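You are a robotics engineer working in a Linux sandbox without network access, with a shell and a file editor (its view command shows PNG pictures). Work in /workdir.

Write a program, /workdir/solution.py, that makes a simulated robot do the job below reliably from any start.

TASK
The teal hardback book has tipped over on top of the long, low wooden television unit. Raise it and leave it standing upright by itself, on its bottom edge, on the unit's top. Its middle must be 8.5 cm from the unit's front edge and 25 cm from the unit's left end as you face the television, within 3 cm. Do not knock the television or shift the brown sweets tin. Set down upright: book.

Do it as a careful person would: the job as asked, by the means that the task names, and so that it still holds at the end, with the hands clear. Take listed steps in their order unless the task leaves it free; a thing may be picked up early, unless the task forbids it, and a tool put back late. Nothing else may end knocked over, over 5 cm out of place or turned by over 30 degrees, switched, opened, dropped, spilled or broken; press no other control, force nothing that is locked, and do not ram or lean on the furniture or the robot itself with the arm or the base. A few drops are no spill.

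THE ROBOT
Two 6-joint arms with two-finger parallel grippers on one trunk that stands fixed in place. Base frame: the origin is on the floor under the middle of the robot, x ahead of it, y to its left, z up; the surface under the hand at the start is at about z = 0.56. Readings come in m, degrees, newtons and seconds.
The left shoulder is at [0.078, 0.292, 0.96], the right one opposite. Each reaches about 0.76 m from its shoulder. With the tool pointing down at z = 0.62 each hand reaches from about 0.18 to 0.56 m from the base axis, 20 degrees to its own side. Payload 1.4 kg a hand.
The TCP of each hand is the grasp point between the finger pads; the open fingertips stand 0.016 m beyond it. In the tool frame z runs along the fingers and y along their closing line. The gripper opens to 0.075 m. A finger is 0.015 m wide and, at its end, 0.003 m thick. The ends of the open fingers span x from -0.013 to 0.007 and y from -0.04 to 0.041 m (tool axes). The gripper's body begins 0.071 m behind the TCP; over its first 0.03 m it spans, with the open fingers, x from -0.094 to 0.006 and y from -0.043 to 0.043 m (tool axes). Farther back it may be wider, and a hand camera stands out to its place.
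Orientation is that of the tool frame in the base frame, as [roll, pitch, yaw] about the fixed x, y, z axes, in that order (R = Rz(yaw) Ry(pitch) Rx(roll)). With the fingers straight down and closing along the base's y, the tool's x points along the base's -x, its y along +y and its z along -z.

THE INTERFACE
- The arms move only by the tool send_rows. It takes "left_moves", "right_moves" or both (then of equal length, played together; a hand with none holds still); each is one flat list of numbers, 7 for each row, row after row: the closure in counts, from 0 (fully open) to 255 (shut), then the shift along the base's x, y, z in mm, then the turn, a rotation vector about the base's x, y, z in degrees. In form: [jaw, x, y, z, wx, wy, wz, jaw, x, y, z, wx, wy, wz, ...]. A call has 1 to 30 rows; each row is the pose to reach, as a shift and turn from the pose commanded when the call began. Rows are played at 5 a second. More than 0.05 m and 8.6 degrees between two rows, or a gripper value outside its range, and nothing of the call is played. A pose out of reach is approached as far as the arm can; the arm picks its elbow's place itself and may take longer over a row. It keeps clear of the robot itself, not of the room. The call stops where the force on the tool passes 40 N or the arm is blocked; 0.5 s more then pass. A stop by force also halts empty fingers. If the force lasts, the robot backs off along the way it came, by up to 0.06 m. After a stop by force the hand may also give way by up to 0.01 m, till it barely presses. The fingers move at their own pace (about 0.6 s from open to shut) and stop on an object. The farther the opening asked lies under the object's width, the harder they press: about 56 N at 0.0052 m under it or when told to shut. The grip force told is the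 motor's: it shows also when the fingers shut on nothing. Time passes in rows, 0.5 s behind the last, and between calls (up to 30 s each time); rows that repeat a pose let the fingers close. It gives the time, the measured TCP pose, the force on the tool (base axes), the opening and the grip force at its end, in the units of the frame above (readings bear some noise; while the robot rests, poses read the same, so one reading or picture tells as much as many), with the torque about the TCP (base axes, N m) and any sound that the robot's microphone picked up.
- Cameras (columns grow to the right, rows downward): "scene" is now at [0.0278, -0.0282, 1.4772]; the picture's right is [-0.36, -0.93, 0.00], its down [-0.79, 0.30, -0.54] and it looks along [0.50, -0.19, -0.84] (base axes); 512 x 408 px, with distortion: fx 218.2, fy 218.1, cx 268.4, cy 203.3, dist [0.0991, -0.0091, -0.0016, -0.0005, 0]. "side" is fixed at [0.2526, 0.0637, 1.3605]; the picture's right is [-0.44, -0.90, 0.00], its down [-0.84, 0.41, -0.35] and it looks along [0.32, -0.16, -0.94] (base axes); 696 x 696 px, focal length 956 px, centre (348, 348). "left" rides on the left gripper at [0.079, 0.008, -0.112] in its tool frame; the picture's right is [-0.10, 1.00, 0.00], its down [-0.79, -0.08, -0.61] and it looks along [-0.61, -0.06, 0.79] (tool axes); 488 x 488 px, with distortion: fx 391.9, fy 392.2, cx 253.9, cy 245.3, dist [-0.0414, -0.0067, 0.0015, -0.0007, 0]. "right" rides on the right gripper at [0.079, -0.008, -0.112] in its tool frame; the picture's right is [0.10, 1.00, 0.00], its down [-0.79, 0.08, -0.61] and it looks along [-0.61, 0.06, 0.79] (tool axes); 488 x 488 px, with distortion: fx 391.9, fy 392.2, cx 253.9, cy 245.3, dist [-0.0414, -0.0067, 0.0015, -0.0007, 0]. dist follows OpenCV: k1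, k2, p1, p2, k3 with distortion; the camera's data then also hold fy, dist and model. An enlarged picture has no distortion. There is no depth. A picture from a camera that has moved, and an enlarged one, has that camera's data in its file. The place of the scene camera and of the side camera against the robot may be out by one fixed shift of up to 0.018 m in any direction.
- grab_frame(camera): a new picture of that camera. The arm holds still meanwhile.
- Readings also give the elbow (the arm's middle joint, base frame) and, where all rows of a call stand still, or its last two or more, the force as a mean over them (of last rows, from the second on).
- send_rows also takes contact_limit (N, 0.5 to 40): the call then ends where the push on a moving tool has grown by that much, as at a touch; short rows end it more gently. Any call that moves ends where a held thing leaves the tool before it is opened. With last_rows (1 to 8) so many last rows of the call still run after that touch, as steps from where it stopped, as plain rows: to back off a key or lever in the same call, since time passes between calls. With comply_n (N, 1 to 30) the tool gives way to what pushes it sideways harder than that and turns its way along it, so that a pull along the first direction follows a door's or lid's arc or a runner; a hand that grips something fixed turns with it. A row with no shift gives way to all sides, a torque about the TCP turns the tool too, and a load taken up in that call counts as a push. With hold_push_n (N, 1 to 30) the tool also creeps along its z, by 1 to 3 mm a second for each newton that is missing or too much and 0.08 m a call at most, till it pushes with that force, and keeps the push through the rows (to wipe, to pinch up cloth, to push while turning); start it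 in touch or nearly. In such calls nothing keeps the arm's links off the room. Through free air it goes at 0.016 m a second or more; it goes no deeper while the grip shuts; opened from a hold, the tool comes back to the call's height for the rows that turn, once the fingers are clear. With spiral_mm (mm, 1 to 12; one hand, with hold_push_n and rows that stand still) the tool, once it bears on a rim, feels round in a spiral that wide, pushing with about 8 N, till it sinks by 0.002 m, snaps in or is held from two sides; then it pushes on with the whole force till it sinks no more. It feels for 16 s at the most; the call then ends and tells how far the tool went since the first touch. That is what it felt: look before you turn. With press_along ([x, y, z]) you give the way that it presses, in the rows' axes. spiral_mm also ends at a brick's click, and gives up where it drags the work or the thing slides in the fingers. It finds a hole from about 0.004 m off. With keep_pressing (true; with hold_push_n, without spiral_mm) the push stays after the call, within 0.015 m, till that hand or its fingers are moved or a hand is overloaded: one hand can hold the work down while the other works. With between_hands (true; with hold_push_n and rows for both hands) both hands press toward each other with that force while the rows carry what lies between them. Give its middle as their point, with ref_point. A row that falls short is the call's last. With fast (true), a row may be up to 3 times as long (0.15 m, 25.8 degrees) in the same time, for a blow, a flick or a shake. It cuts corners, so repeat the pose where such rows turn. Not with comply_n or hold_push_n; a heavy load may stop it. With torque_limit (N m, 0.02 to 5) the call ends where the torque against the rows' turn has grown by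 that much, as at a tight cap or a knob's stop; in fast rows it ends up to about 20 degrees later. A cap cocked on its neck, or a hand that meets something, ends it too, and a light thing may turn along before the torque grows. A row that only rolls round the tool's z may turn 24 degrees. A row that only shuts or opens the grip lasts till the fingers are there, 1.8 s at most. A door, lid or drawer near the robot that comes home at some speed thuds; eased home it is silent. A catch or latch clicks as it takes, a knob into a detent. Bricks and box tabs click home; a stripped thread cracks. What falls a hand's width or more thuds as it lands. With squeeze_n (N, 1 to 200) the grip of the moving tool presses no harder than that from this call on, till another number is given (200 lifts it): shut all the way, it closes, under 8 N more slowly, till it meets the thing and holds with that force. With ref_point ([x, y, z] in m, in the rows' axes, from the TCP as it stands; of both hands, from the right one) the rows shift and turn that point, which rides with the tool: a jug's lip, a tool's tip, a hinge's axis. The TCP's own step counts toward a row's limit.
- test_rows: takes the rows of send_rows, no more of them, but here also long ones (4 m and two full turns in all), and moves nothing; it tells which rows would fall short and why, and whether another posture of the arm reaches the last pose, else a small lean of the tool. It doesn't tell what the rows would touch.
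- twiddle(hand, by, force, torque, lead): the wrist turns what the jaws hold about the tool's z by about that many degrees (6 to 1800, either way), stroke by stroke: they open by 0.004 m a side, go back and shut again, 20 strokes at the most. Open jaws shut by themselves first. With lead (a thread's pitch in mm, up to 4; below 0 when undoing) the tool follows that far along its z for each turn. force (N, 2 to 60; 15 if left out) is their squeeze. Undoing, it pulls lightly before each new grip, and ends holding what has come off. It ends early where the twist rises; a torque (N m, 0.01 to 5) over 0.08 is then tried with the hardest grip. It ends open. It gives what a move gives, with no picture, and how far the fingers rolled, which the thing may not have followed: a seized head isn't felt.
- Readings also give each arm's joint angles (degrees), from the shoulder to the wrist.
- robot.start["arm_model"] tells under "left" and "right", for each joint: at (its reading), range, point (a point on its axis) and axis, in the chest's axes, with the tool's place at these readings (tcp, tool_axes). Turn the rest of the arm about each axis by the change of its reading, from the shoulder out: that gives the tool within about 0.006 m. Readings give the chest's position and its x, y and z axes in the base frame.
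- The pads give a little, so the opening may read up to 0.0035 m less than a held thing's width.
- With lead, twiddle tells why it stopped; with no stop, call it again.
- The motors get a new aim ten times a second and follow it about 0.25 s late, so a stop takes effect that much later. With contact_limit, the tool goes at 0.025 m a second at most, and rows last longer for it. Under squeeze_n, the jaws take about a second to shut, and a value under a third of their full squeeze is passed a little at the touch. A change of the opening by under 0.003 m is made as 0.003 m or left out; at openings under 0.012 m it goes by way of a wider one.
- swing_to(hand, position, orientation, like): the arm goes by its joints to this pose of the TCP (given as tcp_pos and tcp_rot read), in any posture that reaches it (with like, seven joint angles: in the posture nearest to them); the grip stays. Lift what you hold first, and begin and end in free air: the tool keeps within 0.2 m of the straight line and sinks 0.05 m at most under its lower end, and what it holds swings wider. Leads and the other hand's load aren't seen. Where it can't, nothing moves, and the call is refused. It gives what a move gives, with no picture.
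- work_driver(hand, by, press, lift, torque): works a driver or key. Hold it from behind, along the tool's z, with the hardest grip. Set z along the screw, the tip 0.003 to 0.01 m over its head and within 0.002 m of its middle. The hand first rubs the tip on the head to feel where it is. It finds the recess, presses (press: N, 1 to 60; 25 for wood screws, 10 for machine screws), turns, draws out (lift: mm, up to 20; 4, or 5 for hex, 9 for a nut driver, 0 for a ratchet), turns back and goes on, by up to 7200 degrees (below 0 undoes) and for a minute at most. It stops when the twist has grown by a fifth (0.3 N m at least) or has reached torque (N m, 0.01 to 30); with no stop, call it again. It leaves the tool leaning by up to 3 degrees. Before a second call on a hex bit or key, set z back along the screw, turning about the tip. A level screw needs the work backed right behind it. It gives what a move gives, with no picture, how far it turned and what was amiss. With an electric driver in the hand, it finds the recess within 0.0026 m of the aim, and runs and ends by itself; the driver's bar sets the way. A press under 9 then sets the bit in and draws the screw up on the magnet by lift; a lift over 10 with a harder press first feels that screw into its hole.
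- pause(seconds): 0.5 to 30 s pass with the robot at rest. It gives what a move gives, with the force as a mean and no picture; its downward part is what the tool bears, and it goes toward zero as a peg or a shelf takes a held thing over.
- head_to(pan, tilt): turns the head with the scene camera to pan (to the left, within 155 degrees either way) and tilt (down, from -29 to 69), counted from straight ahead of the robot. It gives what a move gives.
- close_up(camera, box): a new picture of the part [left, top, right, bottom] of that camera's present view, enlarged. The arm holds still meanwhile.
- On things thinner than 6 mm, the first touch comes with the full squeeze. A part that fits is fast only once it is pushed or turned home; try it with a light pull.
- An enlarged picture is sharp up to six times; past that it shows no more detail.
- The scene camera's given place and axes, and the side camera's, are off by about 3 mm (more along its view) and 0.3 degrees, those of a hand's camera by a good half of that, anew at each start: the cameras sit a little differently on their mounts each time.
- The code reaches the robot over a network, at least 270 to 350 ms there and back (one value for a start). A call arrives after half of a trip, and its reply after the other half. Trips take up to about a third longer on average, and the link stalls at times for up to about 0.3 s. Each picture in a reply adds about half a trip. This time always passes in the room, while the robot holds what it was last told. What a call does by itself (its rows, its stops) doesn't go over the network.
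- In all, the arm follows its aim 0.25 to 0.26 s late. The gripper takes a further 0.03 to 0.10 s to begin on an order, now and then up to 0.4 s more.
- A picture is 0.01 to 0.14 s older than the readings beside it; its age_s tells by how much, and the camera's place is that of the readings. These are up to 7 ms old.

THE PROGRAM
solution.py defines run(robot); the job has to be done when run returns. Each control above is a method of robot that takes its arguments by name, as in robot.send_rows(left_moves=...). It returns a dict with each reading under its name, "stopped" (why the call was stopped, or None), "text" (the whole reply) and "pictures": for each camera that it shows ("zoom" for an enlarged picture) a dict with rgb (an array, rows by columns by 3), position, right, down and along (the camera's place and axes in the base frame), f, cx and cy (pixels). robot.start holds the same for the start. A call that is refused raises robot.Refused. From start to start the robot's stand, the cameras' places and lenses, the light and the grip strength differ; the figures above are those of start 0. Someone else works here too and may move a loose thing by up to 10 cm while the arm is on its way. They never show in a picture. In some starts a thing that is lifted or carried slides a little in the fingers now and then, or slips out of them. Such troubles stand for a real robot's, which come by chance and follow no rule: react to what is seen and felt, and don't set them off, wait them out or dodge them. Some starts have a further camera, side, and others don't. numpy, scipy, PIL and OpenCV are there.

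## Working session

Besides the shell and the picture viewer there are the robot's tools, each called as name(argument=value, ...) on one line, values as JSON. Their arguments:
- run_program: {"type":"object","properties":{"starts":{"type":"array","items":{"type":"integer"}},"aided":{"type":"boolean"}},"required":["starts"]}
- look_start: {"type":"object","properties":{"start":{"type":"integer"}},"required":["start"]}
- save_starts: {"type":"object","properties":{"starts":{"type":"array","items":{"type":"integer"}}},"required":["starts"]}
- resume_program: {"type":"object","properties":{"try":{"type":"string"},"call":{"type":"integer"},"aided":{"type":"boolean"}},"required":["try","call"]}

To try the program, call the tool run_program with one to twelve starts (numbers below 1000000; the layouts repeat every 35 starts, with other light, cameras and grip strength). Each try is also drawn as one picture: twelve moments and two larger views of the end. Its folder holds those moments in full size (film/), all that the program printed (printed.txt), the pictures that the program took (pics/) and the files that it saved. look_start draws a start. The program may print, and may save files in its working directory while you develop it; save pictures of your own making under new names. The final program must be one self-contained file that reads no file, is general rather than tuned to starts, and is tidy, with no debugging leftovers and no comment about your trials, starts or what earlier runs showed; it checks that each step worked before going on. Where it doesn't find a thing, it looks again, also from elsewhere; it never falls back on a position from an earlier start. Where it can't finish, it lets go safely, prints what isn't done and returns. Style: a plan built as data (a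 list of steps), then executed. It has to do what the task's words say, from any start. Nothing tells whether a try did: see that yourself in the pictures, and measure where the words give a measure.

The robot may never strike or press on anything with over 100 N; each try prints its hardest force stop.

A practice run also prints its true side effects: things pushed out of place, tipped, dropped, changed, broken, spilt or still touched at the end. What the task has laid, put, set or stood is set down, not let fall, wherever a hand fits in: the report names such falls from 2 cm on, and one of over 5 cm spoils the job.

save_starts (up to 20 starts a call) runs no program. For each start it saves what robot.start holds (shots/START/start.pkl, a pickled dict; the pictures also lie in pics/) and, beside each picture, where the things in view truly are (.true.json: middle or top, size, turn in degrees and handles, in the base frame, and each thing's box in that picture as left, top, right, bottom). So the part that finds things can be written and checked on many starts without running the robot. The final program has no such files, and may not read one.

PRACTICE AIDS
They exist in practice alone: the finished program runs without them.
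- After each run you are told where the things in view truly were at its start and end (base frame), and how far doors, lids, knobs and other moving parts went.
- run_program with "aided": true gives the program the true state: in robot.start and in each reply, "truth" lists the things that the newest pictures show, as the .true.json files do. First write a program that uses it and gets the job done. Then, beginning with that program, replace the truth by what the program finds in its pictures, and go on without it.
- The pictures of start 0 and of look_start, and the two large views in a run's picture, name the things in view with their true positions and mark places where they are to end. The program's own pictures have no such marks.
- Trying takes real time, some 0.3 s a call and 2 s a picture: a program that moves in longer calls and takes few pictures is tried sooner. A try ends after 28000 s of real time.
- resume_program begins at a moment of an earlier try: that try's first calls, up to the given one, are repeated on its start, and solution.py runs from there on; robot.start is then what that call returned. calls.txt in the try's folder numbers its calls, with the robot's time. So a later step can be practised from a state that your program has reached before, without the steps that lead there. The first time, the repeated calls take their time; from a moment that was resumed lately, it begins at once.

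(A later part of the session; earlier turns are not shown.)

```bash
cd /workdir/dev; cat p6_job.py p9_debug.py
```

```text
# ---------------------------------------------------------------- the steps

class Job:
    """The steps of the job, and what is known between them."""

    def __init__(self, robot):
        self.robot, self.head = robot, Head(robot)
        self.arms = {hand: Arm(robot, hand) for hand in ("left", "right")}
        self.room = self.book = self.arm = self.grasp = self.touch = self.slide = None
        self.twist = np.zeros(3)      # how far the working hand is truly turned from its reading
        self.in_hand = None           # the book in the tool's axes, while it is held

    def fold_arms(self):
        for arm in self.arms.values():
            arm.travel([FOLDED, RAISED])
            if not arm.is_parked():
                raise Trouble(f"the {arm.hand} arm didn't fold")

    def survey(self):
        """Find the book, the unit, the television and the tin, turning the head until they show."""
        reason = "no teal book is in view"
        for pan, tilt in ((0, 50), (-50, 50), (50, 50), (0, 65), (-100, 50), (100, 50)):
            self.head.turn_to(pan, tilt)
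            spot = self.head.teal_spot()
            if spot is None:
                continue
            self.head.aim_at(spot)
            try:
                return self.measure(spot)
            except Trouble as trouble:
                reason = trouble
        raise Trouble(reason)

    def measure(self, spot):
        picture, wide = BookPicture(self.head.enlarge(spot, NEAR)), self.head.enlarge(spot, WIDE)
        height, slack = (self.room.frame[2, 3], 0.004) if self.room else (TOP_HEIGHT, 0.012)
        book = find_book(picture, height, slack, self.book)
        if not picture.shows(book):
            raise Trouble("what is teal there doesn't look like the book on the unit")
        if self.room is None:
            frame, depth = find_unit(wide, lowest(book), book[:3, 3])
            self.room = Room(frame, depth, find_television(wide, frame), None)
        x, y, _ = self.room.local(book[:3, 3])
        sunk, ray = self.room.frame[2, 3] - lowest(book), book[:3, 3] - wide.position
        if x < 0 or not 0 < y < self.room.depth or abs(sunk) > 0.02:
            raise Trouble("the book isn't on the unit's top")
        self.book = nudged(book, sunk * ray / ray[2])
        self.room.tin = find_tin(BookPicture(wide), self.book, self.room.frame, self.room.depth)

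    def off_place(self):
        """How far the book's middle is from its place; infinite unless it stands on its bottom edge."""
        if angle(self.book[:3, 1], Z) > 4:
            return np.inf
        return np.linalg.norm(self.room.local(self.book[:3, 3])[:2] - PLACE)

    def choose_plan(self):
        """The steps that come next for the book as it lies now."""
        placings = {hand: placing_costs(hand, self.room, self.head.view.position, holds()) for hand in self.arms}
        self.grasp, self.twist = best_grasp(self.book, self.room, placings), np.zeros(3)
        if abs(self.book[2, 2]) > 0.9:
            self.slide = slide_for(self.book, self.room, placings, self.grasp.cost - 12 if self.grasp else WORST)
            stroke = None if self.slide is None else best_stroke(self.book, self.room, self.slide)
            if stroke:
                self.arm, self.touch = self.arms[stroke[0]], stroke[1]
                return SLIDE_OUT
        if self.grasp is None:
            raise Trouble("no finger gets behind the book, and it can't be slid to the edge")
        self.arm = self.arms[self.grasp.hand]
        return STAND_UP

    def find_again(self, guess):
        """Find the book that rests on the top near this pose."""
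        picture = BookPicture(self.head.enlarge(guess[:3, 3], NEAR))
        height = self.room.frame[2, 3]
        starts = [nudged(guess, shift) for shift in 0.02 * np.array([0 * X, X, -X, Y, -Y])]
        book = best_fit(picture, starts, lambda T: np.r_[resting(height, 0.002)(T), near(guess, 0.03, 5)(T)], 0.025)
        if not picture.shows(book, 0.45):
            raise Trouble("the book doesn't show by the fingers")
        self.book = book

    def go_to(self, q, pace=FREE):
        path = free_path(self.arm.hand, self.arm.goal, q, self.room, self.book)
        if path is None:
            raise Trouble("there is no free way for the hand")
        self.arm.travel(path, pace)

    def at_book(self, tool):
        """The reading at which the tool truly has this pose in the book's axes."""
        return nudged(self.book @ tool, spin=-self.twist)

    def check_unmoved(self):
        picture = BookPicture(self.head.enlarge(self.book[:3, 3], NEAR))
        if not picture.shows(self.book, 0.4):
            raise Trouble("the book is no longer where it was")

    def sight(self, shift, spin):
        """Fit the book in the hand's camera, which tells where the hand truly is to within `shift` and `spin`."""
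        tool = self.arm.tool
        photo = self.robot.grab_frame(camera=self.arm.hand)["pictures"][self.arm.hand]
        picture = BookPicture(View(photo, grey_gains(photo["rgb"][-110:])), hollows=1)
        believed = nudged(tool, spin=self.twist)
        truly = lambda seen: self.book @ inverse(seen) @ tool
        prior = lambda seen: near(believed, shift, spin)(truly(seen))
        seen = best_fit(picture, [tool @ inverse(believed) @ self.book], prior, 2.5 * shift)
        if picture.support(seen)[0] < 0.3:
            raise Trouble("the hand's camera doesn't see the book where it should be")
        offset, self.twist = gap(tool, truly(seen))
        self.head.shift = self.head.shift - offset
        self.book, self.room = nudged(self.book, -offset), self.room.shifted(-offset)

    def look_from(self, tool):
        """Go near this pose in the book's axes, and see there where the book and the hand are."""
        self.go_to(roomy_posture(self.arm.hand, self.book @ tool, self.room, self.book))
        self.check_unmoved()
        self.sight(0.015, 4)

    def touch_cover(self):
        arm = self.arm
        self.look_from(self.touch @ pose(position=[0.04, 0, -0.11]))
        arm.grip(0)
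        self.go_to(arm.reach(nudged(self.at_book(self.touch), 0.025 * Z)), LADEN)
        self.check_unmoved()
        arm.learn()
        arm.line(nudged(self.at_book(self.touch), -0.006 * Z))

    def draw_out(self):
        """Press the fingertips on the cover and draw the book along, as long as they have the top under them."""
        arm, way, start = self.arm, unit(self.slide), self.book[:3, 3]
        arm.point = TIP
        push = arm.within_means(DRAG * way - PRESS * Z)
        for share in (0.15, 0.4, 0.8):
            arm.line(arm.tool, LADEN, share * push * Z)
            if arm.tool[2, 3] < self.at_book(self.touch)[2, 3] - 0.025:
                raise Trouble("the fingertips have missed the cover")
        aim, moved = arm.tool, 0
        for _ in range(6):
            free = run_left(self.book, self.room, carry(arm.tool, TIP), way)
            stride = min(0.045, np.linalg.norm(self.slide) - moved, free)
            if stride < 0.005 or free < 0.012:
                break
            aim = nudged(aim, stride * way + (arm.tool[2, 3] - aim[2, 3]) * Z)
            arm.line(aim, LADEN, push)
            self.find_again(nudged(self.book, 0.8 * stride * way))
            moved = (self.book[:3, 3] - start) @ way
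        if moved < 0.005:
            raise Trouble("the book doesn't follow the fingertips")

    def approach(self):
        """Go to where the hand's camera sees a cover, and from there to just outside the book's edge."""
        outside = backed_out(self.grasp.entry)
        side = np.sign((shoulder(self.arm.hand) - self.book[:3, 3]) @ self.book[:3, 2])
        self.look_from(nudged(outside, [0.03 * outside[0, 0], 0.025, 0.06 * side]))
        self.go_to(self.arm.reach(self.at_book(backed_out(self.grasp.entry, RUN_IN + 0.012))), LADEN)
        self.sight(0.005, 1.5)
        self.arm.line(self.at_book(outside))
        self.arm.settle()

    def enter(self):
        self.check_unmoved()
        self.arm.line(self.at_book(self.grasp.entry))
        self.arm.settle(2)
        if apart(self.at_book(self.grasp.entry), self.arm.tool)[0] > 0.012:
            raise Trouble("the fingers didn't get round the book")

    def check_held(self):
        if not 0.8 < self.arm.width / (2 * HALF[2]) < 1.2:
            raise Trouble("the book isn't between the fingers")

    def take(self):
        """Shut lightly, tip the book on its far corner till it is square to the jaws, and only then grip hard."""
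        arm, grasp = self.arm, self.grasp
        self.in_hand = inverse(nudged(grasp.held, spin=-self.twist @ self.book[:3, :3]))
        corners = carry(self.book, CORNERS)
        pivot = CORNERS[np.argmin(corners[:, 2] - 0.1 * np.linalg.norm(corners - arm.tool[:3, 3], axis=1))]
        square = self.book @ grasp.entry @ inverse(grasp.held)
        square = nudged(square, carry(self.book, pivot) - carry(square, pivot))
        square = nudged(square, max(self.room.frame[2, 3] - lowest(square), 0) * Z)
        arm.point = self.in_hand[:3, 3]
        arm.trail = []
        arm.grip(0, LIGHT)
        arm.line(square @ inverse(self.in_hand), force=WEIGHT / 2 * Z)
        arm.grip(0)
        self.check_held()

    def watch(self, height_slack=np.inf):
        """Find the held book with the head's camera; this also follows any slide in the fingers."""
        self.check_held()
        guess = self.arm.tool @ self.in_hand
        picture = BookPicture(self.head.enlarge(guess[:3, 3], NEAR))
        prior = lambda T: np.r_[near(guess, 0.015, 8)(T), resting(self.room.frame[2, 3], height_slack)(T)]
        starts = [self.arm.tool @ pose(turn(swing * Y), aside * Y) @ self.in_hand
                  for swing in (0, 25, -25) for aside in (0, 0.02, -0.02)]
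        book = best_fit(picture, starts, prior, 0.025)
        if not picture.shows(book, 0.45):
            raise Trouble("the book doesn't show in the hand")
        self.book, self.in_hand = book, inverse(self.arm.tool) @ book
        self.arm.point = self.in_hand[:3, 3]

    def lift(self):
        """Raise the book straight up till it is clear of the top and the tin."""
        for _ in range(4):
            self.watch()
            room_under = lambda rise: clearance(self.room.solids(), carry(self.book, BOOK_SKIN) + rise * Z).min()
            if room_under(0) > 0.012:
                return
            rise = next(rise for rise in np.arange(0, 0.2, 0.004) if room_under(rise) > 0.024)
            self.arm.line(nudged(self.arm.tool, rise * Z), force=WEIGHT * Z)
            self.arm.settle(1)
        raise Trouble("the book doesn't come clear of the top")

    def over_place(self, height):
        return nudged(leaning(placed(self.room, self.grasp.yaw, self.grasp.lean), self.grasp.lean), height * Z)

    def carry_over(self):
        """Turn the book upright on the way to its place."""
        arm, grasp = self.arm, self.grasp
        (cost,), (grasp.yaw,), (grasp.lean,) = placing_costs(arm.hand, self.room, self.head.view.position,
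                                                             inverse(self.in_hand)[None])
        if not np.isfinite(cost):
            raise Trouble("the book's place is out of reach with this hold")
        path = carrying_path(arm.hand, arm.goal, arm.reach(self.over_place(HOVER) @ inverse(self.in_hand)),
                             self.room, self.in_hand)
        if path is None:
            raise Trouble("there is no free way for the book")
        arm.travel(path, LADEN)

    def steer(self, book, shift, spin, times):
        """Look and correct till the held book has this pose."""
        for _ in range(times):
            self.watch()
            off = apart(self.book, book)
            if off[0] < shift and off[1] < spin:
                return True
            self.arm.learn()
            self.arm.line(book @ inverse(self.in_hand))
        return False

    def land(self, tool):
        """Lower the book till the top bears it; tell how far from its place it would then come to stand."""
        arm, grasp = self.arm, self.grasp
        arm.line(tool)
        arm.line(nudged(tool, -0.003 * Z), force=0 * Z)
        if arm.tool[2, 3] < tool[2, 3] - 0.022:
            raise Trouble("the book doesn't come down on the top")
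        self.watch(height_slack=0.002)
        return gap(on_its_foot(self.book, grasp.lean, self.room.frame[2, 3]), placed(self.room, grasp.yaw, grasp.lean))[0]

    def set_down(self):
        """Set the book on its bottom edge, and again if it lands off its place."""
        arm = self.arm
        self.steer(self.over_place(HOVER), 0.006, 2, 4)
        tool = self.over_place(0) @ inverse(self.in_hand)
        miss = self.land(tool)
        for _ in range(2):
            raised = np.array([nudged(tool, HOVER * Z), nudged(tool, HOVER * Z + miss)])
            if np.linalg.norm(miss) < 0.008 or joints_for(arm.hand, raised)[1].min() < 0:
                break
            arm.line(raised[0], force=WEIGHT * Z)
            arm.line(raised[1])
            tool = nudged(tool, miss)
            miss = self.land(tool)
        arm.trim = np.zeros(6)

    def let_go(self):
        """Loosen the jaws to a cage, guide the book upright on its bottom edge, and open."""
        arm, lean = self.arm, self.grasp.lean
        upright = on_its_foot(self.book, lean, self.room.frame[2, 3])
        held = inverse(self.book) @ arm.tool
        skews = np.linspace(0, lean, 9)
        tools = [pose(arm.tool[:3, :3], (leaning(upright, lean - skew) @ held)[:3, 3]) for skew in skews]
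        arm.follow(arm.reach(tools), GENTLE, openings=cage(held, skews))
        arm.settle(1)
        for _ in range(4):
            self.find_again(upright)
            if angle(self.book[:3, 1], Z) < 2.5:
                break
            back = 2 * HALF[1] * (Z - self.book[:3, 1]) * [0.9, 0.9, 0]
            arm.learn()
            arm.line(nudged(arm.tool, back))
        else:
            raise Trouble("the book doesn't come upright")
        arm.grip(OPENING)
        self.in_hand = None

    def withdraw(self):
        arm = self.arm
        if not arm.is_parked():
            back = 0.05 * Z if arm.opening == 0 else -RUN_IN * arm.tool[:3, 2]
            arm.trim = np.zeros(6)
            arm.line(arm.tool, force=0 * Z)
            arm.line(nudged(arm.tool, back), LADEN)
            self.go_to(RAISED)
        arm.grip(OPENING)
        self.arm = None

    def break_off(self):
        """After a step has failed: lay a book that is still held back where it was taken, let go and withdraw."""
        if self.in_hand is not None:
            with suppress(Trouble):
                self.arm.retrace()
            self.arm.force, self.in_hand = np.zeros(3), None
            self.arm.grip(OPENING)
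        if self.arm is not None:
            self.withdraw()


TRIES = 10
BEGIN = [("fold the arms out of the view", Job.fold_arms)]
LOOK = [("find the book and the furniture", Job.survey)]
SLIDE_OUT = [("put the fingertips on the cover", Job.touch_cover),
             ("draw the book over the front edge", Job.draw_out),
             ("withdraw the hand", Job.withdraw)]
STAND_UP = [("bring the hand to the book", Job.approach),
            ("put the fingers round the book", Job.enter),
            ("take hold of the book", Job.take),
            ("lift the book", Job.lift),
            ("carry the book over its place", Job.carry_over),
            ("set the book down", Job.set_down),
            ("let go of the book", Job.let_go),
            ("withdraw the hand", Job.withdraw)]


def execute(job, plan):
    """Run the plan's steps in turn; at the first that fails, say why and get the hand clear."""
    for name, step in plan:
        try:
            step(job)
        except (Trouble, job.robot.Refused) as trouble:
            print(f"Could not {name}: {trouble}.")
            job.break_off()
            return False
    return True


def run(robot):
    job = Job(robot)
    try:
        execute(job, BEGIN)
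        for tries_left in range(TRIES, -1, -1):
            if not execute(job, LOOK):
                break
            if job.off_place() < 0.8 * TOLERANCE:
                print(f"The book stands upright, {100 * job.off_place():.1f} cm from its place.")
                return
            if tries_left:
                execute(job, job.choose_plan())
    except (Trouble, robot.Refused) as trouble:
        print(f"Could not go on: {trouble}.")
    print("Not done: the book is not known to stand upright at its place.")


# ================================================================ development only
import pickle, time, warnings
warnings.simplefilter("ignore")
np.set_printoptions(precision=1, suppress=True, linewidth=200)
_LOG = []
_TRACE = []
_print = print
def _say(*a): _TRACE.append(" ".join(map(str, a)))
def print(*a): _print(*a); _say("PRINT", *a)
_state = {"job": None, "step": "", "truth": None}
def _rel(job, T):
    if job.room is None or T is None: return ""
    b = inverse(job.room.frame) @ T
    return "c%s up%s yaw%.0f low%.1f" % (b[:3, 3] * 1000, np.degrees(np.arcsin(np.clip(b[2, :3], -1, 1))), np.degrees(np.arctan2(b[1, 0], b[0, 0])), lowest(b) * 1000)
def _tr():
    t = _state["truth"] or {}
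    b, n = t.get("book"), t.get("sweets tin")
    return (" TRUE %s yaw%s tilt%s z%s" % (b["centre"], b.get("yaw"), b.get("tilt"), b.get("foot_top_z")) if b else "") + (" tin %s" % n["centre"] if n else "")
class _Spy:
    def __init__(self, robot): self._r = robot; self.start = robot.start; self.Refused = robot.Refused; self.n = 0
    def __getattr__(self, name):
        f = getattr(self._r, name)
        def g(**kw):
            r = f(**kw); self.n += 1; _state["reply"] = r
            if r.get("truth"): _state["truth"] = {t["name"]: t for t in r["truth"]}
            if r.get("stopped") or "short" in r.get("text", ""): _say("   !! call", self.n, name, r.get("stopped"), "|", r["text"][:300].replace("\n", " "))
            for k in r:
                if "sound" in k: _say("   !! sound", self.n, r[k])
            for cam, pic in (r.get("pictures") or {}).items():
                job = _state["job"]
                _LOG.append(dict(tag="%d %s" % (self.n, _state["step"]), cam=cam, pic=pic, n=self.n, truth=_state["truth"], shift=job.head.shift.copy() if job else 0, gains=job.head.gains if job else None, tool=job.arm.tool if job and job.arm else None))
            return r
        return g
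_shows = BookPicture.shows
_support = BookPicture.support
def _sup(self, book):
    s = _support(self, book); _state["support"] = np.round(s, 2).tolist()
    if _LOG: _LOG[-1]["fit"] = book
    return s
BookPicture.support = _sup
def _wrap(cls, name, after):
    f = getattr(cls, name)
    def g(self, *a, **k):
        try: return f(self, *a, **k)
        finally: after(self)
    setattr(cls, name, g)
def _moved(arm):
    s, w = gap(chain(arm.hand, arm.goal)[0][0], arm.tool)
    _say("     #%d %s q%s e%s mm%s deg%.1f w%.1f F%s R%s" % (arm.robot.n, arm.hand[0], arm.q, arm.q - arm.goal, s * 1000, np.linalg.norm(w), arm.width * 1000, arm.force, np.round(_state["reply"][arm.hand + "_contact_force"]).astype(int)))
_wrap(Arm, "follow", _moved); _wrap(Arm, "grip", _moved)
for _n in ("watch", "measure", "check_unmoved", "find_again"):
    _wrap(Job, _n, lambda job, _n=_n: _say("   #%d %s %s sup%s%s" % (job.robot.n, _n, _rel(job, job.book), _state.get("support"), _tr()) + (" held %s %s" % (inverse(job.in_hand)[:3, 3] * 1000, turn_of(inverse(job.grasp.held) @ inverse(job.in_hand))) if job.in_hand is not None else "")))
_wrap(Job, "sight", lambda job: _say("   #%d sight shift%s twist%s sup%s" % (job.robot.n, job.head.shift * 1000, job.twist, _state.get("support"))))
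def _step(name, f):
    def g(job, *a):
        _state.update(job=job, step=f.__name__); t0 = time.process_time(); _say("*", name, "(call %d)" % job.robot.n)
        try: return f(job, *a)
        finally:
            if f.__name__ == "survey" and job.room: _say("   room", job.room.frame[:3, 3] * 1000, "depth %.3f" % job.room.depth, "tv", job.room.screen * 1000, "tin", None if job.room.tin is None else job.room.tin.ravel() * 1000)
            if f.__name__ == "touch_cover": _say("   stroke", job.arm.hand, job.touch[:3, 3] * 1000, "z", (job.book @ job.touch)[:3, 2] @ job.room.frame[:3, :3] * 100, "shift", job.slide @ job.room.frame[:3, :3] * 1000)
            if f.__name__ in ("approach", "carry_over") and job.grasp:
                G = job.grasp; z = G.held[:3, 2]
                _say("   grasp %s at%s slant%.0f way%.0f skew%s depth%.0f yaw%.0f lean%.0f cost%.1f" % (G.hand, G.held[:3, 3] * 1000, np.degrees(np.arctan2(z[0], -z[1])), G.held[2, 1], turn_of(inverse(G.held) @ G.entry), (HALF[1] - carry(G.held, TIP)[1]) * 1000, G.yaw, G.lean, G.cost))
    return g
for _P in (BEGIN, LOOK, SLIDE_OUT, STAND_UP): _P[:] = [(name, _step(name, f), *rest) for name, f, *rest in _P]
_run = run
def run(robot):
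    try: _run(_Spy(robot))
    finally:
        for l in _LOG:
            l["pic"] = dict(l["pic"]); l["pic"]["rgb"] = cv2.imencode(".png", np.ascontiguousarray(l["pic"]["rgb"]))[1]
        pickle.dump(_LOG, open("log.pkl", "wb")); open("trace.txt", "w").write("\n".join(_TRACE) + "\n")
```

```bash
cd /workdir/runs; cut -c1-260 028_start108/trace.txt | head -150
```

```text
* fold the arms out of the view (call 0)
     #2 l q[ 23.8 -14.5  64.7  -9.5  89.9  24.3] e[-0.2  0.5 -0.3  0.5 -0.1  0.3] mm[ 4.6 -1.5 -2.2] deg0.7 w75.0 F[0. 0. 0.] R[-2  1 -6]
     #4 r q[ 23.6 -14.6  65.   -9.9  90.2  24.6] e[-0.4  0.4  0.   0.1  0.2  0.6] mm[ 5.1 -0.1 -2. ] deg0.7 w75.0 F[0. 0. 0.] R[-2 -2 -6]
* find the book and the furniture (call 4)
   #10 measure c[165.1 111.6  41.7] up[-18.2  -0.8 -71.8] yaw-0 low-0.0 sup[0.99, 1.0] TRUE [0.439, -0.394, 0.6] yaw0.0 tilt90 z[0.56, 0.641]
   room [ 593.4 -270.8  555.5] depth 0.425 tv [374.8 239.8] tin [ 34.  108.5 142.  195.5]
* bring the hand to the book (call 10)
     #12 r q[ 34.4  84.4  64.7  58.2 160.2  52.2] e[-0.1 -0.3  0.2 -0.7 -0.1 -0.4] mm[1.5 0.4 0.4] deg0.5 w75.0 F[0. 0. 0.] R[2 2 0]
   #13 check_unmoved c[165.1 111.6  41.7] up[-18.2  -0.8 -71.8] yaw-0 low-0.0 sup[0.71, 1.0] TRUE [0.439, -0.394, 0.6] yaw0.0 tilt90 z[0.56, 0.641] tin [0.523, -0.439, 0.577]
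   #14 sight shift[ -1.2 -10.    3.9] twist[-2.3  1.6 -1.1] sup[0.95, 1.0]
     #15 r q[ 28.9  88.8  63.3  33.4 161.   31.6] e[ 0.2  0.  -0.2 -0.1 -0.3 -0.1] mm[ 0.5  2.1 -0.7] deg0.4 w75.0 F[0. 0. 0.] R[-5 -5  5]
   #16 sight shift[ -1.2 -10.    3.9] twist[-2.3  1.6 -1.1] sup[0.95, 1.0]
   grasp right at[-60.   94.2   0. ] slant-18 way1 skew[-25.   0.   5.] depth38 yaw20 lean0 cost25.2
PRINT Could not bring the hand to the book: nothing teal is in view.
     #17 r q[ 29.   88.7  63.7  32.5 160.9  31.1] e[ 0.1 -0.1  0.4 -0.9 -0.1 -0.5] mm[ 0.2  0.9 -0.9] deg0.3 w75.0 F[0. 0. 0.] R[ 2  4 -2]
     #18 r q[ 35.5  92.2  50.9  59.6 159.8  50.3] e[-0.1  0.1 -0.5  0.3  0.5  0.2] mm[ 2.3 -0.6  1.9] deg0.6 w75.0 F[0. 0. 0.] R[-3 -4  3]
     #20 r q[ 23.8 -15.2  65.1  -9.7  90.2  24. ] e[-0.2 -0.2  0.1  0.3  0.2  0. ] mm[ 0.1 -1.7 -0.6] deg0.4 w75.0 F[0. 0. 0.] R[1 0 2]
     #21 r q[ 23.8 -15.2  65.   -9.7  90.2  24. ] e[-0.2 -0.2  0.   0.3  0.2  0. ] mm[-0.5 -1.9  0. ] deg0.4 w75.0 F[0. 0. 0.] R[ 1 -1  2]
* find the book and the furniture (call 21)
   #27 measure c[229.7 162.6  17.1] up[ -0.1  -0.5 -89.5] yaw-7 low0.0 sup[0.94, 1.0] TRUE [0.373, -0.446, 0.576] yaw-148.0 tilt90 z[0.56, 0.592]
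   room [ 592.2 -280.8  559.4] depth 0.425 tv [374.8 239.8] tin [ 28.  110.5 140.  193.5]
* put the fingertips on the cover (call 27)
     #29 r q[-23.4  36.  126.9  12.7  92.1  -8.7] e[ 0.1  0.   0.2  0.   0.3 -0.1] mm[-1.6  0.4 -0.4] deg0.4 w75.0 F[0. 0. 0.] R[2 0 0]
   #30 check_unmoved c[229.7 162.6  17.1] up[ -0.1  -0.5 -89.5] yaw-7 low0.0 sup[0.83, 1.0] TRUE [0.373, -0.446, 0.576] yaw-148.0 tilt90 z[0.56, 0.592] tin [0.523, -0.439, 0.577]
   #31 sight shift[  9.5 -20.    5.3] twist[-0.   0.3  1.1] sup[0.85, 1.0]
     #32 r q[-23.4  36.1 127.2  12.8  92.1  -8.8] e[ 0.1  0.1  0.5  0.1  0.3 -0.2] mm[-4.6  1.6 -1.4] deg0.9 w0.0 F[0. 0. 0.] R[0 2 2]
     #33 r q[-23.8  58.4 106.3  10.3  91.9  -8.3] e[ 0.3  0.1 -0.3  0.1  0.2 -0.3] mm[1.6 0.2 0.2] deg0.6 w0.0 F[0. 0. 0.] R[-2  2  2]
   #34 check_unmoved c[229.7 162.6  17.1] up[ -0.1  -0.5 -89.5] yaw-7 low0.0 sup[0.78, 1.0] TRUE [0.373, -0.446, 0.576] yaw-148.0 tilt90 z[0.56, 0.592] tin [0.523, -0.439, 0.577]
     #35 r q[-24.1  63.5 104.5   6.9  91.7  -8. ] e[-0.  -0.8  0.5  0.1 -0.  -0. ] mm[ 0.1 -0.2  3.9] deg0.2 w0.0 F[0. 0. 0.] R[-4  2  7]
   stroke right [  3.    1.  -31.8] z [ -6.2   6.1 -99.6] shift [   0.  -109.4    0. ]
* draw the book over the front edge (call 35)
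     #36 r q[-24.2  63.2 104.6   6.6  91.7  -8. ] e[-0.1 -0.3  0.1 -0.3  0.   0. ] mm[ 1.6 -1.4  1.2] deg0.5 w0.0 F[ 0.   0.  -3.3] R[1 0 6]
     #37 r q[-24.2  62.8 104.6   6.5  91.7  -8. ] e[ 0.  -0.4 -0.  -0.1  0.   0. ] mm[ 3.2 -1.5  2.6] deg0.6 w0.0 F[ 0.   0.  -8.8] R[ 3 -2 10]
     #38 r q[-24.2  62.2 104.5   6.2  91.6  -8. ] e[ 0.  -0.6 -0.  -0.3 -0.1 -0. ] mm[ 4.9 -1.9  3.5] deg0.9 w0.0 F[  0.    0.  -17.6] R[ 1 -1 21]
     #39 r q[-18.1  60.3 109.8   1.9  93.8  -2.3] e[-0.4 -0.5  0.7 -1.4  1.4 -0.8] mm[ 0.4 -7.8  1.4] deg1.9 w0.0 F[  0.1   9.5 -22. ] R[  2 -12  22]
   #40 find_again c[232.2 142.4  17.3] up[ -0.2  -0.3 -89.6] yaw-7 low0.4 sup[0.74, 1.0] TRUE [0.371, -0.426, 0.576] yaw-51.0 tilt90 z[0.56, 0.592] tin [0.523, -0.439, 0.577]
     #41 r q[-10.8  59.7 113.1   1.3  93.3   4.9] e[-0.2  0.1  0.9 -0.5  0.1 -0.6] mm[-6.8 -0.4 -2. ] deg0.7 w0.0 F[  0.1   9.5 -22. ] R[  2 -11  21]
   #42 find_again c[238.  100.9  17.2] up[ -0.3   0.1 -89.7] yaw-7 low0.5 sup[0.76, 1.0] TRUE [0.365, -0.384, 0.576] yaw-64.0 tilt90 z[0.56, 0.592] tin [0.523, -0.439, 0.577]
     #43 r q[ -4.1  59.7 113.7   1.6  95.1  11.5] e[-0.7  0.1  0.4  0.5  1.1 -1.2] mm[-7.1 -7.3 -0.8] deg1.7 w0.0 F[  0.1   9.5 -22. ] R[  1 -11  23]
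   #44 find_again c[240.7  75.4  20.2] up[  0.5  -1.6 -88.4] yaw-8 low0.3 sup[0.69, 1.0] TRUE [0.363, -0.361, 0.576] yaw-77.0 tilt90 z[0.56, 0.592] tin [0.523, -0.439, 0.577]
* withdraw the hand (call 44)
     #45 r q[ -4.1  60.4 114.    1.5  95.2  11.5] e[ 0.   0.7  0.3 -0.1  0.1  0. ] mm[-6.7  0.2 -4. ] deg1.0 w0.0 F[0. 0. 0.] R[ 1  0 -3]
     #46 r q[ -4.2  50.1 118.1   7.9  95.3  11.6] e[-0.1 -0.   0.5 -0.2  0.1  0.1] mm[-2.7 -0.6 -0.5] deg0.3 w0.0 F[0. 0. 0.] R[ 4  0 -4]
     #48 r q[ 23.8 -15.3  64.7 -10.5  89.9  24.2] e[-0.2 -0.3 -0.3 -0.5 -0.1  0.2] mm[-5.8 -3.2  4.7] deg1.1 w0.0 F[0. 0. 0.] R[2 0 3]
     #49 r q[ 23.8 -15.3  64.6 -10.2  89.9  24.5] e[-0.2 -0.3 -0.4 -0.2 -0.1  0.5] mm[-5.7 -2.9  4.4] deg1.0 w75.0 F[0. 0. 0.] R[ 1 -1  0]
* find the book and the furniture (call 49)
   #55 measure c[239.7  79.9  17. ] up[ -0.3  -0.3 -89.6] yaw-7 low0.0 sup[0.97, 1.0] TRUE [0.363, -0.361, 0.576] yaw-94.0 tilt90 z[0.56, 0.592]
   room [ 603.  -290.8  560.8] depth 0.425 tv [374.8 239.8] tin [ 34.  110.5 142.  193.5]
* put the fingertips on the cover (call 55)
     #57 r q[-10.6  33.3 132.5  10.4  93.1  94.2] e[-0.1  0.2  0.1  0.   0.3 -0.1] mm[-2.1 -0.7 -1.3] deg0.4 w75.0 F[0. 0. 0.] R[0 1 2]
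   #58 check_unmoved c[239.7  79.9  17. ] up[ -0.3  -0.3 -89.6] yaw-7 low0.0 sup[0.86, 1.0] TRUE [0.363, -0.361, 0.576] yaw-94.0 tilt90 z[0.56, 0.592] tin [0.523, -0.439, 0.577]
   #59 sight shift[ 10.  -15.7   5.1] twist[-0.6 -0.1  1.3] sup[0.87, 1.0]
     #60 r q[-10.6  33.3 132.6  10.6  93.1  94.6] e[-0.1  0.2  0.2  0.2  0.3  0.3] mm[-3.4 -0.5 -1.6] deg0.7 w0.0 F[0. 0. 0.] R[0 0 1]
     #61 r q[-18.7  52.8 127.2  -4.2  92.1  87.4] e[ 0.1  0.2  0.  -0.2  0.4 -0. ] mm[-0.7 -0.6 -1.2] deg0.4 w0.0 F[0. 0. 0.] R[-2  2  2]
   #62 check_unmoved c[239.7  79.9  17. ] up[ -0.3  -0.3 -89.6] yaw-7 low0.0 sup[0.8, 1.0] TRUE [0.363, -0.361, 0.576] yaw-94.0 tilt90 z[0.56, 0.592] tin [0.523, -0.439, 0.577]
     #63 r q[-18.8  58.9 124.3  -7.2  91.8  87.5] e[-0.  -0.8  0.   1.   0.1  0.1] mm[ 0.7 -0.6  3.8] deg0.2 w0.0 F[0. 0. 0.] R[-3  1  7]
   stroke right [  0.8   2.7 -31.9] z [ -6.2   6.1 -99.6] shift [  0.  -26.7   0. ]
* draw the book over the front edge (call 63)
     #64 r q[-18.8  58.7 124.2  -7.2  91.9  87.4] e[ 0.  -0.2 -0.1 -0.   0.1 -0.1] mm[ 1.7 -0.9  1.2] deg0.3 w0.0 F[ 0.   0.  -3.3] R[1 0 3]
     #65 r q[-18.9  58.4 124.2  -7.4  92.1  87.4] e[-0.1 -0.3  0.  -0.2  0.2 -0. ] mm[ 2.2 -1.9  1.4] deg0.5 w0.0 F[ 0.   0.  -8.8] R[ 0  0 10]
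     #66 r q[-18.9  57.9 124.2  -7.4  92.   87.4] e[ 0.  -0.4 -0.   0.  -0.1  0. ] mm[ 2.9 -0.7  2.3] deg0.5 w0.0 F[  0.    0.  -17.6] R[ 0  1 21]
   !! call 67 send_rows stopped in row 9 (right hand): the force on the tool passed its limit at 40 N (the readings are from after the stop); the commanded pose is now the measured one | time: 188.4 left_tcp_pos: [0.3183, 0.1662, 1.5747] left_tcp_rot: [-19.4, 
     #67 r q[-15.9  58.2 126.6 -10.6  94.3  91.9] e[0. 0. 0. 0. 0. 0.] mm[0. 0. 0.] deg0.0 w9.9 F[0. 0. 0.] R[ 0 -1  1]
PRINT Could not draw the book over the front edge: the right arm was stopped in row 9 (right hand): the force on the tool passed its limit at 40 N (the readings are from after the stop); the commanded pose is now the measured one.
     #68 r q[-15.9  58.2 126.7  -9.4  94.   91.9] e[ 0.   0.   0.1  1.2 -0.3  0. ] mm[-5.5  2.5 -0.4] deg1.3 w0.0 F[0. 0. 0.] R[-1 -1  1]
     #69 r q[-15.8  47.1 131.3  -0.1  93.5  91.9] e[ 0.1  0.6  0.6  1.6 -0.5 -0. ] mm[-13.8   6.   -3.8] deg2.8 w0.0 F[0. 0. 0.] R[ 1  0 -2]
     #71 r q[ 32.  -16.9  64.8  -7.4  97.   17.3] e[ 8.  -1.9 -0.2  2.6  7.  -6.7] mm[-18.6   5.8   0.4] deg2.1 w0.0 F[0. 0. 0.] R[0 2 4]
     #72 r q[ 32.2 -16.9  64.8  -7.3  97.1  17.2] e[ 8.2 -1.9 -0.2  2.7  7.1 -6.8] mm[-18.7   6.5   0. ] deg2.1 w74.3 F[0. 0. 0.] R[2 0 0]
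* find the book and the furniture (call 72)
   #78 measure c[239.7  79.3  17. ] up[  0.1  -0.4 -89.6] yaw-7 low0.0 sup[0.99, 1.0] TRUE [0.363, -0.361, 0.576] yaw-94.0 tilt90 z[0.56, 0.592]
   room [ 603.4 -286.4  560.6] depth 0.425 tv [374.8 239.8] tin [ 32.  108.5 142.  191.5]
* put the fingertips on the cover (call 78)
     #80 r q[ -9.6  32.2 133.3  10.6  93.6  94.8] e[-0.  -1.   0.9  0.3  0.7 -0.5] mm[-4.8 -1.4  2. ] deg0.9 w74.3 F[0. 0. 0.] R[0 0 2]
   #81 check_unmoved c[239.7  79.3  17. ] up[  0.1  -0.4 -89.6] yaw-7 low0.0 sup[0.88, 1.0] TRUE [0.363, -0.361, 0.576] yaw-94.0 tilt90 z[0.56, 0.592] tin [0.523, -0.439, 0.577]
   #82 sight shift[  8.9 -15.8   5.1] twist[-0.6  0.3  1.2] sup[0.89, 1.0]
     #83 r q[ -9.8  32.2 133.6  10.7  93.6  95. ] e[-0.2 -1.   1.2  0.4  0.7 -0.3] mm[-7.5 -2.   1.3] deg0.9 w0.0 F[0. 0. 0.] R[-1  1  1]
     #84 r q[-19.   51.6 128.8  -5.3  92.4  87. ] e[-0.2 -0.9  1.  -0.5  0.8 -0.4] mm[-2.7 -2.6  2.8] deg0.9 w0.0 F[0. 0. 0.] R[-1  2  2]
   #85 check_unmoved c[239.7  79.3  17. ] up[  0.1  -0.4 -89.6] yaw-7 low0.0 sup[0.8, 1.0] TRUE [0.363, -0.361, 0.576] yaw-94.0 tilt90 z[0.56, 0.592] tin [0.523, -0.439, 0.577]
     #86 r q[-18.9  58.8 125.1  -8.3  91.8  87.2] e[-0.1 -0.9  0.2  0.8  0.2 -0.2] mm[-0.2 -1.   3.7] deg0.3 w0.0 F[0. 0. 0.] R[-3  1  8]
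   stroke right [  0.9   2.7 -31.9] z [ -6.2   6.1 -99.6] shift [  0.  -26.1   0. ]
* draw the book over the front edge (call 86)
     #87 r q[-19.1  58.5 125.2  -8.6  91.9  87.1] e[-0.2 -0.3  0.1 -0.3  0.1 -0.1] mm[ 1.6 -2.   1.6] deg0.5 w0.0 F[ 0.   0.  -3.3] R[ 2 -1  5]
     #88 r q[-19.2  58.2 125.5  -9.2  91.9  87.1] e[-0.1 -0.3  0.3 -0.6 -0.  -0. ] mm[ 1.5 -1.1  1.3] deg0.6 w0.0 F[ 0.   0.  -8.8] R[ 1 -1  9]
     #89 r q[-19.4  57.8 125.8  -9.5  92.1  87. ] e[-0.2 -0.4  0.3 -0.3  0.2 -0.1] mm[ 0.9 -2.1  1.8] deg0.5 w0.0 F[  0.    0.  -17.6] R[ 0  0 21]
   !! call 90 send_rows stopped in row 9 (right hand): the force on the tool passed its limit at 40 N (the readings are from after the stop); the commanded pose is now the measured one | time: 250.8 left_tcp_pos: [0.3183, 0.1662, 1.5747] left_tcp_rot: [-19.4, 
     #90 r q[-16.4  58.1 128.9 -14.   94.3  92. ] e[0. 0. 0. 0. 0. 0.] mm[0. 0. 0.] deg0.0 w0.0 F[0. 0. 0.] R[-1  0  2]
PRINT Could not draw the book over the front edge: the right arm was stopped in row 9 (right hand): the force on the tool passed its limit at 40 N (the readings are from after the stop); the commanded pose is now the measured one.
     #91 r q[-16.4  58.1 128.9 -14.   94.3  92. ] e[-0.  0. -0.  0. -0.  0.] mm[0. 0. 0.] deg0.0 w0.0 F[0. 0. 0.] R[ 0 -1  4]
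     #92 r q[-16.4  46.7 133.3  -4.3  93.8  91.8] e[-0.   0.6  0.2  1.8 -0.5 -0.2] mm[-12.3   5.2  -3.9] deg2.8 w0.0 F[0. 0. 0.] R[ 2  0 -4]
     #94 r q[ 31.1 -16.7  64.9  -7.4  96.1  17.7] e[ 7.1 -1.7 -0.1  2.6  6.1 -6.3] mm[-15.6   6.1  -0.9] deg2.1 w0.0 F[0. 0. 0.] R[ 1 -3 -2]
     #95 r q[ 31.  -16.7  64.3  -7.4  96.1  17.7] e[ 7.  -1.7 -0.7  2.6  6.1 -6.3] mm[-18.6   3.7   2.5] deg1.9 w75.0 F[0. 0. 0.] R[2 0 4]
* find the book and the furniture (call 95)
   #101 measure c[239.7  78.9  17. ] up[  0.1  -0.4 -89.6] yaw-7 low0.0 sup[0.98, 1.0] TRUE [0.363, -0.36, 0.576] yaw-94.0 tilt90 z[0.56, 0.592]
   room [ 602.3 -286.5  560.6] depth 0.425 tv [374.8 239.8] tin [ 34.  110.5 142.  193.5]
* put the fingertips on the cover (call 101)
     #103 r q[ -9.3  32.8 133.4  10.1  93.2  95.5] e[ 0.2 -0.2  0.7 -0.1  0.3  0.1] mm[-4.1  1.1 -0.7] deg0.5 w75.0 F[0. 0. 0.] R[0 1 3]
   #104 check_unmoved c[239.7  78.9  17. ] up[  0.1  -0.4 -89.6] yaw-7 low0.0 sup[0.88, 1.0] TRUE [0.363, -0.36, 0.576] yaw-94.0 tilt90 z[0.56, 0.592] tin [0.523, -0.439, 0.577]
   #105 sight shift[  9.2 -15.7   5.1] twist[-0.7  0.2  1.3] sup[0.87, 1.0]
     #106 r q[ -9.4  32.8 133.4  10.1  93.2  95.5] e[ 0.1 -0.2  0.7 -0.1  0.3  0.1] mm[-4.1  0.5 -0.7] deg0.5 w0.0 F[0. 0. 0.] R[-1  0  3]
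     #107 r q[-18.7  52.6 127.6  -4.6  92.   87.4] e[ 0.   0.1 -0.  -0.   0.4 -0.1] mm[-0.4 -1.  -0.5] deg0.4 w0.0 F[0. 0. 0.] R[ 0 -1  4]
   #108 check_unmoved c[239.7  78.9  17. ] up[  0.1  -0.4 -89.6] yaw-7 low0.0 sup[0.78, 1.0] TRUE [0.363, -0.36, 0.576] yaw-94.0 tilt90 z[0.56, 0.592] tin [0.523, -0.439, 0.577]
     #109 r q[-18.6  58.8 124.9  -8.2  91.6  87.6] e[ 0.1 -0.9  0.2  0.6 -0.   0.1] mm[1.6 0.1 4.1] deg0.1 w0.0 F[0. 0. 0.] R[-3  0  7]
   stroke right [  0.9   2.7 -31.9] z [ -6.2   6.1 -99.6] shift [  0.  -25.7   0. ]
* draw the book over the front edge (call 109)
     #110 r q[-18.7  58.6 125.   -8.4  91.8  87.6] e[-0.1 -0.2  0.1 -0.2  0.2  0. ] mm[ 0.8 -1.4  1. ] deg0.4 w0.0 F[ 0.   0.  -3.3] R[ 2 -1  5]
     #111 r q[-18.8  58.3 125.   -8.5  91.9  87.6] e[-0.1 -0.3  0.  -0.1  0.1  0. ] mm[ 1.9 -1.5  1.4] deg0.4 w0.0 F[ 0.   0.  -8.8] R[0 0 9]
     #112 r q[-18.8  57.8 125.4  -9.1  92.   87.6] e[ 0.  -0.5  0.4 -0.6  0.1  0. ] mm[ 2.4 -1.1  2.4] deg0.8 w0.0 F[  0.    0.  -17.6] R[ 0  0 19]
     #113 r q[-14.2  57.1 127.8 -11.3  92.3  93. ] e[-0.2 -0.4  0.7 -1.  -0.2  0.6] mm[ 0.5 -0.8  1.7] deg1.1 w0.0 F[  0.1   9.5 -22. ] R[  0 -11  24]
   #114 find_again c[241.4  61.2  21.2] up[  0.7  -2.2 -87.7] yaw-8 low-0.3 sup[0.87, 1.0] TRUE [0.363, -0.345, 0.576] yaw-89.0 tilt90 z[0.56, 0.592] tin [0.523, -0.439, 0.577]
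     #115 r q[-13.2  57.  128.1 -11.2  92.4  94.3] e[-0.8  0.   0.4 -0.8 -0.2  0.4] mm[ 0.2 -3.5  0.1] deg1.2 w0.0 F[  0.1   9.5 -22. ] R[ -1 -12  23]
   #116 find_again c[240.1  63.5  17.2] up[  0.1  -0.7 -89.3] yaw-7 low-0.3 sup[0.85, 1.0] TRUE [0.363, -0.345, 0.576] yaw-88.0 tilt90 z[0.56, 0.592] tin [0.523, -0.439, 0.577]
     #117 r q[-10.6  57.2 128.7 -11.2  91.4  96.3] e[-0.2  0.3  0.5 -0.5 -1.4  0.4] mm[-2.6  3.8 -0.6] deg1.5 w0.0 F[  0.1   9.5 -22. ] R[ 2 -9 21]
   #118 find_again c[241.3  52.8  17.2] up[  0.2   0.5 -89.4] yaw-6 low-0.2 sup[0.86, 1.0] TRUE [0.362, -0.334, 0.576] yaw-87.0 tilt90 z[0.56, 0.592] tin [0.523, -0.439, 0.577]
* withdraw the hand (call 118)
     #119 r q[-10.8  57.7 128.9 -10.8  91.2  96.4] e[-0.2  0.5  0.2  0.4 -0.2  0.1] mm[-6.8  0.8 -2.9] deg1.2 w0.0 F[0. 0. 0.] R[-2  1  1]
     #120 r q[-10.8  45.7 133.5  -3.3  91.1  96.4] e[-0.  -0.   0.5 -0.4 -0.1  0. ] mm[-2.6  0.8 -0.5] deg0.1 w0.0 F[0. 0. 0.] R[ 0  0 -1]
     #122 r q[ 23.4 -15.3  64.9 -10.2  89.6  24.7] e[-0.6 -0.3 -0.1 -0.2 -0.4  0.7] mm[-3.6 -3.   2.6] deg0.6 w0.0 F[0. 0. 0.] R[ 0 -1 -3]
     #123 r q[ 23.6 -15.4  64.7 -10.2  89.6  24.3] e[-0.4 -0.4 -0.3 -0.2 -0.4  0.3] mm[-6.  -3.3  4.2] deg0.9 w74.8 F[0. 0. 0.] R[ 2 -1  1]
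* find the book and the furniture (call 123)
   #129 measure c[242.1  50.4  20.6] up[  1.2  -1.5 -88.1] yaw-7 low0.0 sup[0.98, 1.0] TRUE [0.362, -0.334, 0.576] yaw-93.0 tilt90 z[0.56, 0.592]
   room [ 602.6 -286.5  560.6] depth 0.425 tv [374.8 239.8] tin [ 34.  110.5 142.  193.5]
* bring the hand to the book (call 129)
     #131 r q[ 49.6  90.7  67.7  63.1 158.6  46.8] e[-0.1 -0.4  1.2 -0.6 -0.2 -0.1] mm[-2.1 -2.8  0. ] deg0.3 w74.8 F[0. 0. 0.] R[ 0 -6  6]
   #132 check_unmoved c[242.1  50.4  20.6] up[  1.2  -1.5 -88.1] yaw-7 low0.0 sup[0.7, 1.0] TRUE [0.362, -0.334, 0.576] yaw-93.0 tilt90 z[0.56, 0.592] tin [0.523, -0.439, 0.577]
   #133 sight shift[  6.2 -12.3   2.9] twist[-2.9  0.   1.2] sup[0.77, 1.0]
     #134 r q[ 46.4 102.9  53.5  57.9 158.8  41.5] e[ 0.1 -0.2  0.2 -0.2 -0.3  0.2] mm[-0.2  1.7 -0.2] deg0.5 w74.8 F[0. 0. 0.] R[-2 -5  7]
   #135 sight shift[  4.6 -12.    2.8] twist[-3.2  1.4  0.8] sup[0.63, 1.0]
     #136 r q[ 45.7 100.   62.3  49.7 159.7  39.4] e[ 0.1 -0.4  1.4 -1.1 -0.7 -0.6] mm[-3.5 -1.3 -1.6] deg0.8 w74.8 F[0. 0. 0.] R[ 1  4 -5]
     #137 r q[ 45.6 100.8  59.5  52.2 160.5  41. ] e[ 0.   0.4 -1.4  1.4  0.1  1. ] mm[2.3 2.6 1. ] deg0.7 w74.8 F[0. 0. 0.] R[-1 -2  3]
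     #138 r q[ 45.6 100.3  62.3  49.3 160.5  39.2] e[ 0.  -0.1  1.4 -1.5  0.1 -0.8] mm[-2.5 -2.8 -2. ] deg0.6 w74.8 F[0. 0. 0.] R[ 0  2 -5]
     #139 r q[ 45.6 100.3  61.3  50.5 160.5  39.6] e[ 0.  -0.1  0.4 -0.3  0.1 -0.4] mm[-0.2 -0.3  0.4] deg0.4 w74.8 F[0. 0. 0.] R[0 0 0]
   grasp right at[-0.  96.9  0. ] slant-42 way1 skew[-15.   0.   5.] depth31 yaw30 lean0 cost9.5
* put the fingers round the book (call 139)
   #140 check_unmoved c[242.1  50.4  20.6] up[  1.2  -1.5 -88.1] yaw-7 low0.0 sup[0.69, 1.0] TRUE [0.362, -0.334, 0.576] yaw-93.0 tilt90 z[0.56, 0.592] tin [0.523, -0.439, 0.577]
     #141 r q[ 39.9  93.5  84.1  19.  162.6  23.5] e[ 0.   0.   0.   0.  -0.2 -0. ] mm[-0.5  0.1 -0.5] deg0.2 w74.8 F[0. 0. 0.] R[ 0  3 -4]
* take hold of the book (call 141)
     #142 r q[ 39.8  93.5  84.1  17.8 162.8  24.4] e[-0.1  0.   0.  -1.2  0.   0.9] mm[ 1.8  1.3 -2.3] deg2.0 w42.8 F[0. 0. 0.] R[-1 -2  1]
     #143 r q[ 38.5  81.3  96.1  18.2 163.6  22.7] e[-0.2  0.7 -0.4  0.4  0.8  1.2] mm[-0.7 -2.7 -1.5] deg1.0 w33.0 F[0.  0.  3.5] R[ 0  2 -9]
     #144 r q[ 38.5  81.2  95.9  18.6 163.2  22.9] e[-0.2  0.6 -0.6  0.8  0.4  1.4] mm[-0.5 -1.9 -1.7] deg0.9 w31.9 F[0.  0.  3.5] R[ 0  2 -7]
* lift the book (call 144)
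   #145 watch c[238.6  60.   59.7] up[  6.   14.4 -74.4] yaw-6 low6.8 sup[0.56, 1.0] TRUE [0.366, -0.344, 0.614] yaw102.0 tilt75 z[0.56, 0.667] tin [0.523, -0.439, 0.577] held [-1.8 95.4  5.2] [-1.2  2.1  1.9]
     #146 r q[ 38.4  76.9  99.7  18.  163.2  22.5] e[-0.1 -0.1  0.4 -1.5  0.  -0.4] mm[ 0.7 -0.2 -1.4] deg0.7 w31.9 F[0. 0. 7.] R[ -1   3 -12]
   #147 watch c[236.5  61.3  73.3] up[  4.2  16.5 -72.9] yaw-5 low18.7 sup[0.83, 1.0] TRUE [0.367, -0.343, 0.63] yaw100.0 tilt74 z[0.575, 0.685] tin [0.523, -0.439, 0.577] held [-2.2 97.4  4.1] [-0.7  3.4  0.1]
* carry the book over its place (call 147)
     #149 r q[-25.2   9.9 145.5   1.3  59.4 -48.4] e[ 0.   0.2  0.   0.5  0.5 -0.2] mm[-2.9 -0.1 -2.2] deg0.8 w31.9 F[0. 0. 7.] R[ 0 -1 -4]
   grasp right at[-0.  96.9  0. ] slant-42 way1 skew[-15.   0.   5.] depth31 yaw30 lean0 cost9.5
* set the book down (call 149)
   #150 watch c[254.9  90.9 137.9] up[ 1.1 88.8  0.5] yaw31 low18.7 sup[0.92, 1.0] TRUE [0.347, -0.372, 0.698] yaw121.0 tilt1 z[0.58, 0.817] tin [0.523, -0.439, 0.577] held [ 0.2 99.8  0.3] [0.2 3.1 0.8]
     #151 r q[-26.2   9.2 145.5   0.9  58.4 -47.7] e[-0.1  0.1 -0.1  0.2 -0.5  0.2] mm[-0.3  1.   0.1] deg0.6 w31.9 F[0. 0. 7.] R[  1  -1 -10]
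   #152 watch c[251.9  93.  142.7] up[-0.  89.3  0.7] yaw30 low25.0 sup[0.92, 1.0] TRUE [0.35, -0.374, 0.703] yaw119.0 tilt0 z[0.585, 0.82] tin [0.523, -0.439, 0.577] held [-0.7 99.7 -0.2] [0.1 2.9 0.5]
```

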